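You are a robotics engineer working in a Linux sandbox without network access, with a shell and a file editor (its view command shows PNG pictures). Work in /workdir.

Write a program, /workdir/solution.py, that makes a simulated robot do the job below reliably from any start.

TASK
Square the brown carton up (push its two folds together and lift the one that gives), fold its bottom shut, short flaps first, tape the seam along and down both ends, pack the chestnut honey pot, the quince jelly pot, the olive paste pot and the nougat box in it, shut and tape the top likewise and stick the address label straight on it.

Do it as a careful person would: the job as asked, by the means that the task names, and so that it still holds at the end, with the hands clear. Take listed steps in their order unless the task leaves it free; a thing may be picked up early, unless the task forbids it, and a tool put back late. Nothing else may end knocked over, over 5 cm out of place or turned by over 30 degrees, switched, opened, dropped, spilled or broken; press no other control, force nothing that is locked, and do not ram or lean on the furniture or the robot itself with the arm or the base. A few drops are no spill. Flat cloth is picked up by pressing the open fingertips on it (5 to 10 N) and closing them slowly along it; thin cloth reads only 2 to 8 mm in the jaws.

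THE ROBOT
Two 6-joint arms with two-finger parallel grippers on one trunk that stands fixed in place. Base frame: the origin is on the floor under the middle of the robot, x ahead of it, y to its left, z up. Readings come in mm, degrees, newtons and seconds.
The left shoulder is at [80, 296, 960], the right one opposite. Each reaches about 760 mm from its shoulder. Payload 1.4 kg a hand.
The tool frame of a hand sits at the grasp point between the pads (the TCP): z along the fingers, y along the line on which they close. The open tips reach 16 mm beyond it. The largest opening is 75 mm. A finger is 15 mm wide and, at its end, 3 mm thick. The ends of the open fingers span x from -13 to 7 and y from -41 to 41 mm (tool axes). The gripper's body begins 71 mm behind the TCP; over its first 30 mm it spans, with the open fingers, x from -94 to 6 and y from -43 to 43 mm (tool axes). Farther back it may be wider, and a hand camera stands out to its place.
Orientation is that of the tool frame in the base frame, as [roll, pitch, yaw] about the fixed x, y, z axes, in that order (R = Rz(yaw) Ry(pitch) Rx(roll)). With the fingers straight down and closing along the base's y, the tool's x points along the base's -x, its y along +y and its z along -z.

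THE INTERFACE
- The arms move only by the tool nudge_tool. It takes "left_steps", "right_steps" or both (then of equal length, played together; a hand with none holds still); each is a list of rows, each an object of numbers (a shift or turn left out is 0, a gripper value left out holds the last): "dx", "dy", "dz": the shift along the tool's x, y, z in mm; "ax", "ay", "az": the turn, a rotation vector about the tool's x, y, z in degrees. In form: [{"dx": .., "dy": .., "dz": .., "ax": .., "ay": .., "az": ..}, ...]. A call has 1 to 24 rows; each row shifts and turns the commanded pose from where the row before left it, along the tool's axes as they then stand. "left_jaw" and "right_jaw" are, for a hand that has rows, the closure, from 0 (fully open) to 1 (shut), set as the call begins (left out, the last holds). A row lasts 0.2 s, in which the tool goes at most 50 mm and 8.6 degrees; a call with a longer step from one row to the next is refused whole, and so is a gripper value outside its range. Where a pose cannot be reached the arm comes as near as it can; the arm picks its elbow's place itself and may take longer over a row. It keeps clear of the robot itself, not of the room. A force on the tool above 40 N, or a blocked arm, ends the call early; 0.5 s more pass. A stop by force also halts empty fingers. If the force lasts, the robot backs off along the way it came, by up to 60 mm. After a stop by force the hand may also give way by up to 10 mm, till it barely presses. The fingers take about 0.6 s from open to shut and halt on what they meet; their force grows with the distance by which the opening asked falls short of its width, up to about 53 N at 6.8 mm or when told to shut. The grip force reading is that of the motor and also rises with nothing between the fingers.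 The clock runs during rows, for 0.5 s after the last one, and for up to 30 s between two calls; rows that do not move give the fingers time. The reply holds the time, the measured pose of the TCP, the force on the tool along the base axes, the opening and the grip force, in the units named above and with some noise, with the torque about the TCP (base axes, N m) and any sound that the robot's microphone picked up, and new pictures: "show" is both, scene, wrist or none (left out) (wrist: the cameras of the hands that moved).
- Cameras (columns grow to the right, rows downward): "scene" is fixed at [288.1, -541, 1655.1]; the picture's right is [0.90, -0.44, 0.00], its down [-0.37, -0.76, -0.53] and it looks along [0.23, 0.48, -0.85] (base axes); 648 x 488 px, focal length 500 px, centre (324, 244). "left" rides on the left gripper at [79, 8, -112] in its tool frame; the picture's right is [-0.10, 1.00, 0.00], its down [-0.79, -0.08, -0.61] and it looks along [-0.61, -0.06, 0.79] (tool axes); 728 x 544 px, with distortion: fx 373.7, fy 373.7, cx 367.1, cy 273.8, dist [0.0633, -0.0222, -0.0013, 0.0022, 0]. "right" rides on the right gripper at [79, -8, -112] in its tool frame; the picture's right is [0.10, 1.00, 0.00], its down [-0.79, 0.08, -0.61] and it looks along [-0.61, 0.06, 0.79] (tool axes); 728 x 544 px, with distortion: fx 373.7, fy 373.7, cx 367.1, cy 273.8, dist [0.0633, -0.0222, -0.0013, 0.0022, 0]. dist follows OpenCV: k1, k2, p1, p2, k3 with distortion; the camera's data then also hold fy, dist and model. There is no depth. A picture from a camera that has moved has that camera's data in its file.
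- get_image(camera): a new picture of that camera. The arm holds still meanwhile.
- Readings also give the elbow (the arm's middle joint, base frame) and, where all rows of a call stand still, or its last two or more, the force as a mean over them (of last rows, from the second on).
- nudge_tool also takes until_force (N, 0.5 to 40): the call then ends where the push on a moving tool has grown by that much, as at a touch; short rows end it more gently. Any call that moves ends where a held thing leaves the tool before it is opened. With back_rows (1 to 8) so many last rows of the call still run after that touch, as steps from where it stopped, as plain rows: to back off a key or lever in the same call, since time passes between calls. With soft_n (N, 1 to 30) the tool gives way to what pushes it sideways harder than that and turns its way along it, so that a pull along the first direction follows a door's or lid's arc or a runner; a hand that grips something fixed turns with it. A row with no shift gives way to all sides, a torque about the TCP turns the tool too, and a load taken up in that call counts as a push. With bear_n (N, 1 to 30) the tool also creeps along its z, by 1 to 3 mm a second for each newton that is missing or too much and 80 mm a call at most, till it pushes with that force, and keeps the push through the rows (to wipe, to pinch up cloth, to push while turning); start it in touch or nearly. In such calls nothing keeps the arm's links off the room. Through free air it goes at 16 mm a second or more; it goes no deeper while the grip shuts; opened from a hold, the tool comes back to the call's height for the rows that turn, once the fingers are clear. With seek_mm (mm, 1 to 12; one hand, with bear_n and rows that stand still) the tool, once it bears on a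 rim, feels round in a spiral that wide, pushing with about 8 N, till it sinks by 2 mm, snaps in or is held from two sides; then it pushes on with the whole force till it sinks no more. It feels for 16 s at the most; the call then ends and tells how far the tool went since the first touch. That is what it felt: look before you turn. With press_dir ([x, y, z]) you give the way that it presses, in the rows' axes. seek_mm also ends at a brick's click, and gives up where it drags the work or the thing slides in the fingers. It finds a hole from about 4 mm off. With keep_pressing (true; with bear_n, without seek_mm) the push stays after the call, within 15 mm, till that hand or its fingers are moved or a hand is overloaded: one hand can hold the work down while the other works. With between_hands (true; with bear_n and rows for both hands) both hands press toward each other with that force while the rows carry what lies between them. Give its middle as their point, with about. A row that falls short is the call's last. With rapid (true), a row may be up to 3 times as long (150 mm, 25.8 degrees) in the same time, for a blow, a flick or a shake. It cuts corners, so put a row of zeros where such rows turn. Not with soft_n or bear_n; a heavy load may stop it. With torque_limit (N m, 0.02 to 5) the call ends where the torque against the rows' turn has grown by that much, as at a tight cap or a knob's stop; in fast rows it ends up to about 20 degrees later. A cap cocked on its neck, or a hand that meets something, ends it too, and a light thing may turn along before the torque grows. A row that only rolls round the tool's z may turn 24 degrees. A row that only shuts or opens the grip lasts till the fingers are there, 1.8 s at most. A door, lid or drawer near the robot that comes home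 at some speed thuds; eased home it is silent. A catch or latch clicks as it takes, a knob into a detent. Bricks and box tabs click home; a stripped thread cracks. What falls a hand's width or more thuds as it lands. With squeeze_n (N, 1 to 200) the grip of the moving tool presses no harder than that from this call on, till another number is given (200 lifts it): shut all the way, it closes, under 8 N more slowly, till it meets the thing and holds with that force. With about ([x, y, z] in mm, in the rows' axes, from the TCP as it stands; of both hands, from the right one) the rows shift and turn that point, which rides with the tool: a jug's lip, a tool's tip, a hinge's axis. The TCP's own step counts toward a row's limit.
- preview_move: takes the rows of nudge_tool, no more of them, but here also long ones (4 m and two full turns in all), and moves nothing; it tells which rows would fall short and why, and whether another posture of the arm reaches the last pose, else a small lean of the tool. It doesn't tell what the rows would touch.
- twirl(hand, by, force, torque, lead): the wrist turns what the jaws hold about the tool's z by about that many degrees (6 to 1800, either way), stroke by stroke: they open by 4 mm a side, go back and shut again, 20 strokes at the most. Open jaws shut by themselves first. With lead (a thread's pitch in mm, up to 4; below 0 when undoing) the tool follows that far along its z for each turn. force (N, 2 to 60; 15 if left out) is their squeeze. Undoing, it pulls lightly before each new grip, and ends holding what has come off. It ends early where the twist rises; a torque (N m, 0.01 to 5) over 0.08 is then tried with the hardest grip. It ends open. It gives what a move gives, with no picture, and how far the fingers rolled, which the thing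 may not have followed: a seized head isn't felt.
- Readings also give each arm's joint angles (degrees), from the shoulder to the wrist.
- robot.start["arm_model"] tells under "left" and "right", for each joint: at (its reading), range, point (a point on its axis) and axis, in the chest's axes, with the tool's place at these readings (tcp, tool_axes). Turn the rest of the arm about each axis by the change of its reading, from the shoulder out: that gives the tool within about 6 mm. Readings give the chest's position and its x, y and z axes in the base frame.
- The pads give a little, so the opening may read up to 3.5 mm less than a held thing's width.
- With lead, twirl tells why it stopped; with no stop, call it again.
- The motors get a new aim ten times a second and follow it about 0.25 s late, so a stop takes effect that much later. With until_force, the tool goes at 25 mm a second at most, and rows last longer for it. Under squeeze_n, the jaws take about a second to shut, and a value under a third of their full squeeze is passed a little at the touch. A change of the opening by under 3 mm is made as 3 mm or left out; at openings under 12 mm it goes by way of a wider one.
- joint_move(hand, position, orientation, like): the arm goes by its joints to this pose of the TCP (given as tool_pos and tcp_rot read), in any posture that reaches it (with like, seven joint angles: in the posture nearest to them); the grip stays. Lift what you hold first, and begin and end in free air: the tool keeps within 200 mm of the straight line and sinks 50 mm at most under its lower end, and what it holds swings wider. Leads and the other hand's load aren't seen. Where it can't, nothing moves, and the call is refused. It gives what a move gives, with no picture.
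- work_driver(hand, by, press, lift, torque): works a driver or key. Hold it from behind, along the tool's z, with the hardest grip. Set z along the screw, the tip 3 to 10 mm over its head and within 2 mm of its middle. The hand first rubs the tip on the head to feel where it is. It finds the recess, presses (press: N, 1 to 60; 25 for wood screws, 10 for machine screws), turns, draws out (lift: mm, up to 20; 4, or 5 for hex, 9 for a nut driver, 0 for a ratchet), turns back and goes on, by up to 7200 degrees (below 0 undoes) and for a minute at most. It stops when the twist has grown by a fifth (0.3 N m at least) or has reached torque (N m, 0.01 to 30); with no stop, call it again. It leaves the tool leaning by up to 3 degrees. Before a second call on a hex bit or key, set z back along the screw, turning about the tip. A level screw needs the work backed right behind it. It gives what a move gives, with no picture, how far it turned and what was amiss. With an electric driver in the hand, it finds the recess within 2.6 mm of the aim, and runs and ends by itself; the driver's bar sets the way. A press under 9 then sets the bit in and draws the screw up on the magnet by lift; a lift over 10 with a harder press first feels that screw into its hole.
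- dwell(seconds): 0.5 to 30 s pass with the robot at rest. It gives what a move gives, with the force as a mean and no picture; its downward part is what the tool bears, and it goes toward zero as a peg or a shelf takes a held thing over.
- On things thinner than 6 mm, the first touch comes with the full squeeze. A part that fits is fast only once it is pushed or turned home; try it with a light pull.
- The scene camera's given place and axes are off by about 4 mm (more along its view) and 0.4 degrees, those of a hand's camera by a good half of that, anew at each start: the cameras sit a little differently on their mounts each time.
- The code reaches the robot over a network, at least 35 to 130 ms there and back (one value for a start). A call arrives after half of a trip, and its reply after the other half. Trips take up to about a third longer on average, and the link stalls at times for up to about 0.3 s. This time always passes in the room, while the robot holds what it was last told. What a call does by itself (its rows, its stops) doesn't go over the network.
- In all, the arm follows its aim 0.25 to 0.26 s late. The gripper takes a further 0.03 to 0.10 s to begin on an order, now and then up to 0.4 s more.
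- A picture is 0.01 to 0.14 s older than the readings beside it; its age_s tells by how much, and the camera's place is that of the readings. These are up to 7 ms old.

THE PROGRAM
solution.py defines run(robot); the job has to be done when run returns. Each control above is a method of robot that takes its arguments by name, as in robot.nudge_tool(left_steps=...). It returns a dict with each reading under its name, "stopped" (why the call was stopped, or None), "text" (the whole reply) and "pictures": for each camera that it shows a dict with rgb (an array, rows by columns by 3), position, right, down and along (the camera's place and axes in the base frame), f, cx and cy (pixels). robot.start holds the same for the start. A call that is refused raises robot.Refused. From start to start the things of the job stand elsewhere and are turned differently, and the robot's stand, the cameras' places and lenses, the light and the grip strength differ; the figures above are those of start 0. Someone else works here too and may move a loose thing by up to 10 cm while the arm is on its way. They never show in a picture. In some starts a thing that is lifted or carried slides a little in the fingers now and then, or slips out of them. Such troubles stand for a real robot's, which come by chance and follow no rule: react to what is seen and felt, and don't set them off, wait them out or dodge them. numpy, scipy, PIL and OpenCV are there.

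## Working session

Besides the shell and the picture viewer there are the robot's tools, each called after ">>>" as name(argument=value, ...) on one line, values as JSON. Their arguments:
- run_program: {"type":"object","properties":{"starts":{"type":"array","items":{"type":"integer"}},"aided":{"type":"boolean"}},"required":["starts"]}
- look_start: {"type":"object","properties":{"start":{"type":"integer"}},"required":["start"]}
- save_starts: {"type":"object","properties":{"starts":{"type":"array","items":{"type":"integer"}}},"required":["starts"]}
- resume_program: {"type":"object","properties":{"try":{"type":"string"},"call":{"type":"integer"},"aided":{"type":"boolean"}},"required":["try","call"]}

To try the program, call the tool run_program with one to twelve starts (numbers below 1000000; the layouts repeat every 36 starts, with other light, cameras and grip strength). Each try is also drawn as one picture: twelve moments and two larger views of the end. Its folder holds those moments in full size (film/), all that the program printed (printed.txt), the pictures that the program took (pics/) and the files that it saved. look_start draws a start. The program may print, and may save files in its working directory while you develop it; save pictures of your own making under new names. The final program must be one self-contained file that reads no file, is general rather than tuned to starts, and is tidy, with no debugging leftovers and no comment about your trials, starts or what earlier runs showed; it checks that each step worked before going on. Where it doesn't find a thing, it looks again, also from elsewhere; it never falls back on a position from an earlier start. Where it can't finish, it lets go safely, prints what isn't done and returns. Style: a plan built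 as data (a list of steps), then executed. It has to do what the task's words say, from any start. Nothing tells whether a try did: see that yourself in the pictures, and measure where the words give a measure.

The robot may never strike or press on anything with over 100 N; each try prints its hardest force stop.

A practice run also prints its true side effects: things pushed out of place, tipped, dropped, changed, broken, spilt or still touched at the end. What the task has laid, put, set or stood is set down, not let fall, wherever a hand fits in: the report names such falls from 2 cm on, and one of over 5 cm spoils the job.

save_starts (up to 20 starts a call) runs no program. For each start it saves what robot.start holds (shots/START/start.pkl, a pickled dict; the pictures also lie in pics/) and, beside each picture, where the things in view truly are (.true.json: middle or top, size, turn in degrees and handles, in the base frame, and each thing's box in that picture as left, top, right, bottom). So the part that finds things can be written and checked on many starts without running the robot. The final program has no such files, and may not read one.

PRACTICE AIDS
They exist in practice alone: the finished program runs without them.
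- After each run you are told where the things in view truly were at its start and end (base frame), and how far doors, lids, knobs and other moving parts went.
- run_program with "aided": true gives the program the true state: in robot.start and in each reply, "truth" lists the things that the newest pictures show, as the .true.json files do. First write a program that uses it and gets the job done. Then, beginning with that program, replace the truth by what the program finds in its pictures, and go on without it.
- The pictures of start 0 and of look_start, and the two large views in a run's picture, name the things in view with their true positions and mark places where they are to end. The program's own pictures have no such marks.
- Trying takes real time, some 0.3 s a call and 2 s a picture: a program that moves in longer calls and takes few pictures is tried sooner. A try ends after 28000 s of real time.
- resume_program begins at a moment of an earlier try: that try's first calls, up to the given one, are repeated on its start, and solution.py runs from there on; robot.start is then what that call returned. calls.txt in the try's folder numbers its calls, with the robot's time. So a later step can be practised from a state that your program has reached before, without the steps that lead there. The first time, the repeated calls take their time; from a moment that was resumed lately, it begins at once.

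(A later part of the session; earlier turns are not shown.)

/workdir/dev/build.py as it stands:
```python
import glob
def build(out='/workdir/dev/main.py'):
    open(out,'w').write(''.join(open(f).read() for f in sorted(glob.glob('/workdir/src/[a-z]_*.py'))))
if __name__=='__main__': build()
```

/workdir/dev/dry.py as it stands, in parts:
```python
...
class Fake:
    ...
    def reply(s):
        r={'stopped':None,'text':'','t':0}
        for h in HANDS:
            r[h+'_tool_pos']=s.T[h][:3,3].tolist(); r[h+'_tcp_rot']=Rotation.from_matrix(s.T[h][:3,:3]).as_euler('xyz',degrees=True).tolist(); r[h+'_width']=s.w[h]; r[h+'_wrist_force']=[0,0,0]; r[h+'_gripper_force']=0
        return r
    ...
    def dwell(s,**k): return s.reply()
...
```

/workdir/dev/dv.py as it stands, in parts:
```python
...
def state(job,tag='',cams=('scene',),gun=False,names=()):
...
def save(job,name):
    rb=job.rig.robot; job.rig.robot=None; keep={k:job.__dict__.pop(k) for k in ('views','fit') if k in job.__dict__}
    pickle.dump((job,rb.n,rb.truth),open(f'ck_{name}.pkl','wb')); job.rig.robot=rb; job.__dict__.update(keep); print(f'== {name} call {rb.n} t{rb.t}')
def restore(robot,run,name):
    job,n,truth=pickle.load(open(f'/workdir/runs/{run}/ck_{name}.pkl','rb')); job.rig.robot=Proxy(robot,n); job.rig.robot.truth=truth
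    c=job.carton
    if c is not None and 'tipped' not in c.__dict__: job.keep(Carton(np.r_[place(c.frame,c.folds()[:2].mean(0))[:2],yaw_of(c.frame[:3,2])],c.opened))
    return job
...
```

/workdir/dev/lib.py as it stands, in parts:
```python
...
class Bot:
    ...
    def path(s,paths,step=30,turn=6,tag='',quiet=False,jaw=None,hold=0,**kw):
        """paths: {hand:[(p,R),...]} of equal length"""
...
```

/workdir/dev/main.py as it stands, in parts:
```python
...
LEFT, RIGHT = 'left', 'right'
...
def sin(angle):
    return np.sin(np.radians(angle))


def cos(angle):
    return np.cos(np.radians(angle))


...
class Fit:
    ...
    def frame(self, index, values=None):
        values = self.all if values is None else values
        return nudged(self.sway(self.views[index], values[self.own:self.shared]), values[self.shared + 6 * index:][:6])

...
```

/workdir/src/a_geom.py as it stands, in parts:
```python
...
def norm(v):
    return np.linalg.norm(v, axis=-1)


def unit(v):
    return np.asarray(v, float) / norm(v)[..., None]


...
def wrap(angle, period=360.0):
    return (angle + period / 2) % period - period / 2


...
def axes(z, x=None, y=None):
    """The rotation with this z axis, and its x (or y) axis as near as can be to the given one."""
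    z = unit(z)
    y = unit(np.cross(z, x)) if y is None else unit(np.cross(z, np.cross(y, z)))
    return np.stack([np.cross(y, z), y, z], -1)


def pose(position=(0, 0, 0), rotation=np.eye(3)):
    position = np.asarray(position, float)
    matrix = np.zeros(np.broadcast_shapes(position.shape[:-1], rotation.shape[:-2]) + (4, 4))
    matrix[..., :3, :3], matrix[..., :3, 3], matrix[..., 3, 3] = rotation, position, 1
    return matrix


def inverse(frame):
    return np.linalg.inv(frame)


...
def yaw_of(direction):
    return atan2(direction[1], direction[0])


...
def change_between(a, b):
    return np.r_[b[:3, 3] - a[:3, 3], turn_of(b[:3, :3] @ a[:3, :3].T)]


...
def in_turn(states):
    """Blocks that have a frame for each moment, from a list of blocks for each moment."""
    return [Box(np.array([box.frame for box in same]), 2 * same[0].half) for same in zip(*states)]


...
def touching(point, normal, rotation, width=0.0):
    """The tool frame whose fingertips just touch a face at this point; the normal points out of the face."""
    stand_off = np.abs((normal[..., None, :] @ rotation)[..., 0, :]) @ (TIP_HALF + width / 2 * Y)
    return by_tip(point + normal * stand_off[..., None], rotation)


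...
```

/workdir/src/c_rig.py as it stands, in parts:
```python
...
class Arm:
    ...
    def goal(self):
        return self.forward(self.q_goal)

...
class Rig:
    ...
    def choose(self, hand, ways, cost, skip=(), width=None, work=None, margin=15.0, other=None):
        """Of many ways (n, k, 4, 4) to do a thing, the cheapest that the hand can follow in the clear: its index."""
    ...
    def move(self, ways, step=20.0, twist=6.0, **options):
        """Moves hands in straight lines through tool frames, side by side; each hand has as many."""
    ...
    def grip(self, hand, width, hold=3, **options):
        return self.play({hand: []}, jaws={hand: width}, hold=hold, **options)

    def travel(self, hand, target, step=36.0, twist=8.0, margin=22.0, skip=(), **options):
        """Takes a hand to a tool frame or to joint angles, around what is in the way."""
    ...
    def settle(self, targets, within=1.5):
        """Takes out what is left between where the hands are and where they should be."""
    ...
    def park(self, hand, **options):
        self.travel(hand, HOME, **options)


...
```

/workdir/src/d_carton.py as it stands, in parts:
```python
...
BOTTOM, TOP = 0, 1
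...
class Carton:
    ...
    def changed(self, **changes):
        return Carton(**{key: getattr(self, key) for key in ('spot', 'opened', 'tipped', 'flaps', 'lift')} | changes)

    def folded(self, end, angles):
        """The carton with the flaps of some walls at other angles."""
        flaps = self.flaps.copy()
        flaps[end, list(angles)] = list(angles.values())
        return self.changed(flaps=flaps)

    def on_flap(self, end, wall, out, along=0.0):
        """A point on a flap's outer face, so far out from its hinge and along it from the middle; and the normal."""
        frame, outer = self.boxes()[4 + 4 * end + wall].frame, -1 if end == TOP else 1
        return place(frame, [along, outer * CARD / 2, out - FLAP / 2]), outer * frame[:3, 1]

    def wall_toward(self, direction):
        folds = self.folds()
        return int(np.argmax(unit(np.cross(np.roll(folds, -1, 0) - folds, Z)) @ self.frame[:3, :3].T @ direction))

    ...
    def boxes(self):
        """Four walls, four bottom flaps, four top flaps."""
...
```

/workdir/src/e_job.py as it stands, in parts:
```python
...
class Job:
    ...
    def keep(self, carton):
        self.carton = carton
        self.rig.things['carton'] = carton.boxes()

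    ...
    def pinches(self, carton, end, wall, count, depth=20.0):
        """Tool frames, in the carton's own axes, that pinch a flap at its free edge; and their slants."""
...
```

```bash
cd /workdir; python - <<'E'
def sub(f,a,b):
    s=open(f).read(); assert s.count(a)==1,(f,a,s.count(a)); open(f,'w').write(s.replace(a,b))
sub('src/d_carton.py','''    def folded(self''','''    def opened_to(self, angle, keep):
        """The carton at another angle, with one wall left where it is."""
        was, spot = self.boxes()[keep].frame, self.spot.copy()
        spot[2] += wrap(yaw_of(was[:3, 0]) - yaw_of(self.changed(opened=angle).boxes()[keep].frame[:3, 0]))
        spot[:2] += (was - self.changed(opened=angle, spot=spot).boxes()[keep].frame)[:2, 3]
        return self.changed(opened=angle, spot=spot)

    def folded(self''')
s=open('src/e_job.py').read()
s+='''
    def pushes(self, states, end, wall, width, count=1500, out=62.0):
        """Ways to follow a flap with two spread fingertips, beginning clear of it; and their cost."""
        random = self.rig.random
        points, normals = map(np.array, zip(*[state.on_flap(end, wall, out) for state in states]))
        hinges = np.array([state.boxes()[wall].frame[:3, 0] for state in states])
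        outward = np.cross(hinges, states[0].frame[:3, 2])
        points[0] += 22 * normals[0] + 15 * Z
        first, last = random.uniform(5, 65, count), random.uniform(-25, 55, count)
        share = np.clip([state.flaps[end, wall] / 90 for state in states], 0, 1)
        lean = (first[:, None] + np.outer(last - first, share))[..., None]
        rotation = axes(-outward * sin(lean) - Z * cos(lean), y=hinges * random.choice([-1, 1], (count, 1, 1)))
        return touching(points, normals, rotation, width), 0.3 * np.abs(first - 35) + 0.2 * np.abs(last - 20)

    def pinch(self, hand, frame):
        rig = self.rig
        before = frame @ pose(-45 * Z)
        rig.travel(hand, before, jaws={hand: 30}, margin=15)
        rig.settle({hand: before})
        rig.move({hand: frame}, step=10)
        rig.settle({hand: frame})
        rig.grip(hand, 0, hold=5, squeeze_n=30)
'''
open('src/e_job.py','w').write(s)
E
python dev/build.py; cat > solution.py <<'E'
import sys; sys.path.insert(0,'/workdir/dev')
from dv import *
def run(robot):
    job=restore(robot,'042_start5','standing'); rig=job.rig; rig.park(RIGHT)
    c=job.carton; near=c.wall_toward(-X); wall=c.wall_toward(-Y)
    seq=((c.opened,0),(c.opened,0),(82,0),(90,0),(90,10),(90,20),(90,35),(90,50),(90,70),(90,90),(90,110),(90,128))
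    states=[c.opened_to(o,near).folded(BOTTOM,{wall:a}) for o,a in seq]
    G,sl,al=job.pinches(c,BOTTOM,near,2000); G=c.frame@G; O=np.stack([G@pose(-45*Z),G],1)
    L=O[rig.choose(LEFT,O,50*norm(G[:,:3,2]-unit(-Y*.7-Z))+.2*abs(G[:,1,3]+40),('carton',),30,c.boxes()),1]; print(rig.chosen,L[:3,2]*100,L[:3,3])
    job.pinch(LEFT,L); save(job,'fixed')
    O,cost=job.pushes(states,BOTTOM,wall,60); W=O[rig.choose(RIGHT,O,cost,('carton',),60,in_turn([s.boxes() for s in states]))]; print(rig.chosen,W[0,:3,2]*100,W[-1,:3,2]*100,W[0,:3,0]*100)
    rig.travel(RIGHT,W[0],jaws={RIGHT:60},margin=15); rig.settle({RIGHT:W[0]})
    for k in range(1,len(seq)):
        rig.move({RIGHT:W[k]},step=6)
        if k>2: print(seq[k],rig[LEFT].force,rig[RIGHT].force,rig[RIGHT].lag,end=''); state(job)
        if k==9:
            rig.robot.dwell(seconds=3); rig.move({RIGHT:[W[k] for k in (8,7,6,5)]},step=10); state(job,'back'); rig.move({RIGHT:[W[k] for k in (6,7,8,9)]},step=10)
    rig.robot.dwell(seconds=10); rig.move({RIGHT:[W[k] for k in (10,9,7,5,3,0)]},step=10); state(job,'free'); job.keep(states[9]); save(job,'short1')
    rig.robot.dwell(seconds=20); state(job,'later')
E
python dev/dry.py 2>&1 | grep -v '^ *[~^]\|File\|Traceback' | cut -c1-180| tail -8
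```

```text
[23.7 14.7  4.9] [ -7.6 -56.1 -82.5] [352.2 -40.9 963. ]
== fixed call 192 t0
[24.4 15.4  2.6] [ 24.7  54.7 -80. ] [  6.9  50.  -86.4] [-32.9 -72.9 -60. ]
(90, 0) [0 0 0] [0 0 0] [ 0. -0.  0.](90, 10) [0 0 0] [0 0 0] [ 0. -0.  0.](90, 20) [0 0 0] [0 0 0] [ 0. -0.  0.](90, 35) [0 0 0] [0 0 0] [ 0. -0.  0.](90, 50) [0 0 0] [0 0 0] [ 0.
DRY OK 0.3
```

>>> resume_program(try="042_start5", call=188, aided=true)

```text
start 5: the program ran to its end; ended at 366 s after 39 calls; force stops 1, the hardest at 45 N; side effects: pacco back bottom is still touched; picture: runs/043_start5/film.png
truly, at the start (base frame, mm): brown carton middle [368.0, -72.0, 722.0], turned -85.0 degrees; chestnut honey pot middle [424.0, 147.0, 753.0], turned -100.0 degrees; brown carton inside top [324.0, -76.0, 803.0], turned -85.0 degrees; quince jelly pot middle [435.0, 317.0, 753.0], turned -91.0 degrees; olive paste pot middle [496.0, 233.0, 753.0], turned 62.0 degrees; nougat box middle [328.0, 273.0, 755.0], turned -130.0 degrees; address label middle [591.0, 113.0, 795.0], turned -116.0 degrees; brown carton left bottom flap middle [279.0, -49.0, 728.0], turned to 0.0 degrees (shut 90.0, open 0.0); brown carton front bottom flap middle [277.0, -79.0, 722.0], turned to 0.0 degrees (shut 90.0, open 0.0); brown carton left wall middle [366.0, -42.0, 728.0], turned to 2.0 degrees (shut 90.0, open 0.0); brown carton left top flap middle [453.0, -35.0, 728.0], turned to 0.0 degrees (shut 90.0, open 0.0); brown carton back bottom flap middle [290.0, -239.0, 731.0], turned to 0.0 degrees (shut 90.0, open 0.0); brown carton front top flap middle [459.0, -65.0, 722.0], turned to 0.0 degrees (shut 90.0, open 0.0); brown carton back wall middle [381.0, -232.0, 731.0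], turned to 178.0 degrees (shut 90.0, open 0.0); brown carton right bottom flap middle [296.0, -269.0, 725.0], turned to -0.0 degrees (shut 90.0, open 0.0); brown carton right wall middle [383.0, -262.0, 725.0], turned to 2.0 degrees (shut 90.0, open 0.0)
truly, at the end (base frame, mm): brown carton middle [517.0, -90.0, 855.0], turned 82.0 degrees; chestnut honey pot middle [423.0, 150.0, 753.0], turned -101.0 degrees; quince jelly pot middle [435.0, 317.0, 753.0], turned -91.0 degrees; olive paste pot middle [496.0, 233.0, 753.0], turned 62.0 degrees; nougat box middle [328.0, 273.0, 755.0], turned -130.0 degrees; address label middle [601.0, 128.0, 795.0], turned -119.0 degrees; brown carton back bottom flap middle [357.0, -51.0, 946.0], turned to -1.0 degrees (shut 90.0, open 0.0); brown carton left bottom flap middle [424.0, -173.0, 944.0], turned to 9.6 degrees (shut 90.0, open 0.0); brown carton right bottom flap middle [452.0, 39.0, 939.0], turned to 3.9 degrees (shut 90.0, open 0.0); brown carton back wall middle [358.0, -54.0, 854.0], turned to 95.3 degrees (shut 90.0, open 0.0); brown carton left wall middle [422.0, -182.0, 858.0], turned to 84.7 degrees (shut 90.0, open 0.0); brown carton right wall middle [452.0, 39.0, 851.0], turned to 84.7 degrees (shut 90.0, open 0.0); brown carton front bottom flap middle [517.0, -87.0, 946.0], turned to 0.5 degrees (shut 90.0, open 0.0); brown carton back top flap middle [354.0, -56.0, 763.0], turned to -4.2 degrees (shut 90.0, open 0.0); brown carton left top flap middle [423.0, -179.0, 770.0], turned to 8.7 degrees (shut 90.0, open 0.0); brown carton front top flap middle [517.0, -92.0, 763.0], turned to 0.3 degrees (shut 90.0, open 0.0)
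truly, parts that move: brown carton left bottom flap turns from 90 (shut) to 0 (open) degrees: 0 at the start, -0.6 to 21.3 on the way, 9.6 at the end; brown carton front bottom flap turns from 90 (shut) to 0 (open) degrees: 0 at the start, 0 to 1.3 on the way, 0.5 at the end; brown carton left wall turns from 90 (shut) to 0 (open) degrees: 2 at the start, 2 to 113.4 on the way, 84.7 at the end; brown carton left top flap turns from 90 (shut) to 0 (open) degrees: 0 at the start, 0 to 8.7 on the way, 8.7 at the end; brown carton back bottom flap turns from 90 (shut) to 0 (open) degrees: 0 at the start, -4.7 to 0 on the way, -1 at the end; brown carton front top flap turns from 90 (shut) to 0 (open) degrees: 0 at the start, -0.4 to 0.3 on the way, 0.3 at the end; brown carton back wall turns from 90 (shut) to 0 (open) degrees: 178 at the start, 66.6 to 178 on the way, 95.3 at the end; brown carton right bottom flap turns from 90 (shut) to 0 (open) degrees: -0 at the start, -0 to 3.9 on the way, 3.9 at the end
[23.7 14.7  4.9] [ -7.6 -56.1 -82.5] [352.2 -40.9 963. ]
== fixed call 195 t301.1
[23.9 16.5  3.2] [ 23.7  52.6 -81.6] [  8.   57.5 -81.4] [-33.6 -74.4 -57.8]
(90, 0) [ 2.2 -0.5  3.9] [-4.  -1.7 -1.7] [-1.4  3.7  1.2] #202 | bB-0 fB1 lB2 rB4 C[516, -101, 851] y82 t90 lw86 bT-5 lT9
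(90, 10) [2.5 0.2 2.6] [-3.9 -1.3 -0.8] [-1.3  3.7  0.7] #204 | bB-0 fB1 lB6 rB4 C[518, -90, 851] y82 t90 lw90 bT-5 lT9
(90, 20) [ 1.7 -0.3  3.2] [-3.6 -2.7 -1.1] [0.4 3.4 0.6] #206 | bB-0 fB1 lB8 rB4 C[519, -55, 851] y82 t90 lw102 bT-5 lT9
(90, 35) [0.6 0.2 4.6] [-1.6 -7.1  2.8] [-1.7 11.7  1.7] #208 | bB-1 fB1 lB9 rB4 C[517, -37, 851] y83 t90 lw108 bT-5 lT9
(90, 50) [-2.1  5.7  4.1] [  2.  -11.7   9. ] [-8.  15.7 -0.6] #210 | bB-2 fB0 lB11 rB4 C[516, -20, 851] y83 t90 lw113 bT-6 lT9
(90, 70) [-4.4  8.3  3.2] [  1.6 -17.8  16.2] [-11.3  21.   -4.2] #212 | bB-4 fB0 lB15 rB4 C[516, -20, 851] y83 t90 lw112 bT-5 lT9
(90, 90) [-4.9  9.7  5.1] [  2.6 -22.2  25.4] [-14.9  26.3  -7.6] #214 | bB-4 fB0 lB17 rB4 C[517, -20, 851] y83 t90 lw111 bT-5 lT9
back #217 | bB-1 fB0 lB8 rB4 C[524, -62, 851] y83 t90 lw96 bT-4 lT9
(90, 110) [-2.8  9.   7.4] [  2.  -22.5  27.2] [-12.8  28.3  -6.9] #220 | bB-5 fB0 lB21 rB4 C[522, -20, 851] y84 t90 lw108 bT-5 lT9
  STOP#221 stopped in row 3 (right hand): the force on the tool passed its limit at 45 N (the readings are from after the
(90, 128) [-1.9  3.3  3.3] [-2.2 -7.6 13.6] [0. 0. 0.] #222 | bB-5 fB0 lB21 rB4 C[524, -20, 851] y84 t90 lw108 bT-7 lT9
free #225 | bB-1 fB0 lB10 rB4 C[517, -89, 856] y82 t90 lw85 bT-4 lT9
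== short1 call 225 t345.4
later #227 | bB-1 fB0 lB10 rB4 C[517, -90, 855] y82 t90 lw85 bT-4 lT9
```

```bash
cd /workdir; cat > solution.py <<'E'
import sys; sys.path.insert(0,'/workdir/dev')
from dv import *
def run(robot):
    job=restore(robot,'043_start5','fixed'); rig=job.rig
    c=job.carton; near=c.wall_toward(-X); wall=c.wall_toward(-Y)
    seq=((c.opened,0),(c.opened,0),(82,0),(90,0),(90,8),(90,16),(90,24),(90,32),(90,42),(90,52))
    states=[c.opened_to(o,near).folded(BOTTOM,{wall:a}) for o,a in seq]
    G,sl,al=job.pinches(c,BOTTOM,wall,3000); flap=lambda s:s.boxes()[4+wall].frame
    G=inverse(flap(c))@c.frame@G; O=np.array([flap(s) for s in states])@G[:,None]; O[:,0]=O[:,0]@pose(-45*Z)
    k=rig.choose(RIGHT,O,.1*abs(sl),('carton',),8,in_turn([s.boxes() for s in states])); W=O[k]; print(rig.chosen,sl[k],al[k],W[1,:3,2]*100,W[-1,:3,2]*100)
    job.pinch(RIGHT,W[1])
    for k in range(2,len(seq)):
        rig.move({RIGHT:W[k]},step=6,twist=3); a=rig[RIGHT]
        print(seq[k],rig[LEFT].force,a.force,np.array(rig.reply.get('right_ft_torque',0))*10,change_between(a.tool,a.goal),a.width,end=''); state(job)
    save(job,'pinchfold'); rig.robot.dwell(seconds=3); rig.grip(RIGHT,45,hold=4); state(job,'open'); rig.move({RIGHT:rig[RIGHT].goal@pose(-50*Z)}); state(job,'free'); save(job,'short1')
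E
python dev/dry.py 2>&1 | grep -v '^ *[~^]\|File\|Traceback' | cut -c1-180| tail -8
```

```text
 WHY right reach 333 of 3000 per pt [793 829 811 789 729 672 601 527 426 333]
  clear per pt [333 317 320 319 284 130   2   0   0   0]
  gaps [  5.8  -2.5  -1.9  -1.   -3.7  -6.9 -15.2 -20.2 -23.7 -23.9] z [ 80.3 -36.2 -47.4] [ 82.1 -49.1 -29.2] [(-24, 'other', [9, 11, 43]), (-13, 'work', 6, 'pt', 9, 'ball', 12), 
    import solution; t=time.time(); solution.run(fake); print('DRY OK',round(time.time()-t,1))
    k=rig.choose(RIGHT,O,.1*abs(sl),('carton',),8,in_turn([s.boxes() for s in states])); W=O[k]; print(rig.chosen,sl[k],al[k],W[1,:3,2]*100,W[-1,:3,2]*100)
    try: return _choose(s,*a,**k)
    raise Trouble(f'the {hand} hand has no room at {ways[0, 0, :3, 3].round()}')
main.Trouble: the right hand has no room at [ 379. -197.  995.]
```

```bash
cd /workdir; ls; ls src dev; wc -l src/*.py dev/*.py; cat solution.py
```

```text
dev
pics
runs
shots
solution.py
src
start0
v
dev:
__pycache__
build.py
cal.pkl
cal1.py
cal2.py
cal3.py
cal4.py
cal5.py
cal6.py
cam.py
crop.py
dry.py
dv.py
fit.py
hand.py
kin.py
layouts.py
lib.py
main.py
montage.py
t1.py
t10.py
t11.py
t12.py
t13.py
t14.py
t2.py
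t3.py
t4.py
t5.py
t6.py
t7.py
t8.py
t9.py
x1.py

src:
a_geom.py
b_vision.py
c_rig.py
d_carton.py
e_job.py
   259 src/a_geom.py
   207 src/b_vision.py
   345 src/c_rig.py
   135 src/d_carton.py
   104 src/e_job.py
     4 dev/build.py
    17 dev/cal1.py
    38 dev/cal2.py
    20 dev/cal3.py
    20 dev/cal4.py
    13 dev/cal5.py
    18 dev/cal6.py
    29 dev/cam.py
    17 dev/crop.py
    35 dev/dry.py
   101 dev/dv.py
    75 dev/fit.py
    11 dev/hand.py
    42 dev/kin.py
    31 dev/layouts.py
   107 dev/lib.py
  1050 dev/main.py
    14 dev/montage.py
    11 dev/t1.py
    14 dev/t10.py
    15 dev/t11.py
    15 dev/t12.py
    13 dev/t13.py
    10 dev/t14.py
    13 dev/t2.py
    14 dev/t3.py
    26 dev/t4.py
     9 dev/t5.py
    19 dev/t6.py
    20 dev/t7.py
    26 dev/t8.py
    10 dev/t9.py
    41 dev/x1.py
  2948 total
import sys; sys.path.insert(0,'/workdir/dev')
from dv import *
def run(robot):
    job=restore(robot,'043_start5','fixed'); rig=job.rig
    c=job.carton; near=c.wall_toward(-X); wall=c.wall_toward(-Y)
    seq=((c.opened,0),(c.opened,0),(82,0),(90,0),(90,8),(90,16),(90,24),(90,32),(90,42),(90,52))
    states=[c.opened_to(o,near).folded(BOTTOM,{wall:a}) for o,a in seq]
    G,sl,al=job.pinches(c,BOTTOM,wall,3000); flap=lambda s:s.boxes()[4+wall].frame
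    G=inverse(flap(c))@c.frame@G; O=np.array([flap(s) for s in states])@G[:,None]; O[:,0]=O[:,0]@pose(-45*Z)
    k=rig.choose(RIGHT,O,.1*abs(sl),('carton',),8,in_turn([s.boxes() for s in states])); W=O[k]; print(rig.chosen,sl[k],al[k],W[1,:3,2]*100,W[-1,:3,2]*100)
    job.pinch(RIGHT,W[1])
    for k in range(2,len(seq)):
        rig.move({RIGHT:W[k]},step=6,twist=3); a=rig[RIGHT]
        print(seq[k],rig[LEFT].force,a.force,np.array(rig.reply.get('right_ft_torque',0))*10,change_between(a.tool,a.goal),a.width,end=''); state(job)
    save(job,'pinchfold'); rig.robot.dwell(seconds=3); rig.grip(RIGHT,45,hold=4); state(job,'open'); rig.move({RIGHT:rig[RIGHT].goal@pose(-50*Z)}); state(job,'free'); save(job,'short1')
```

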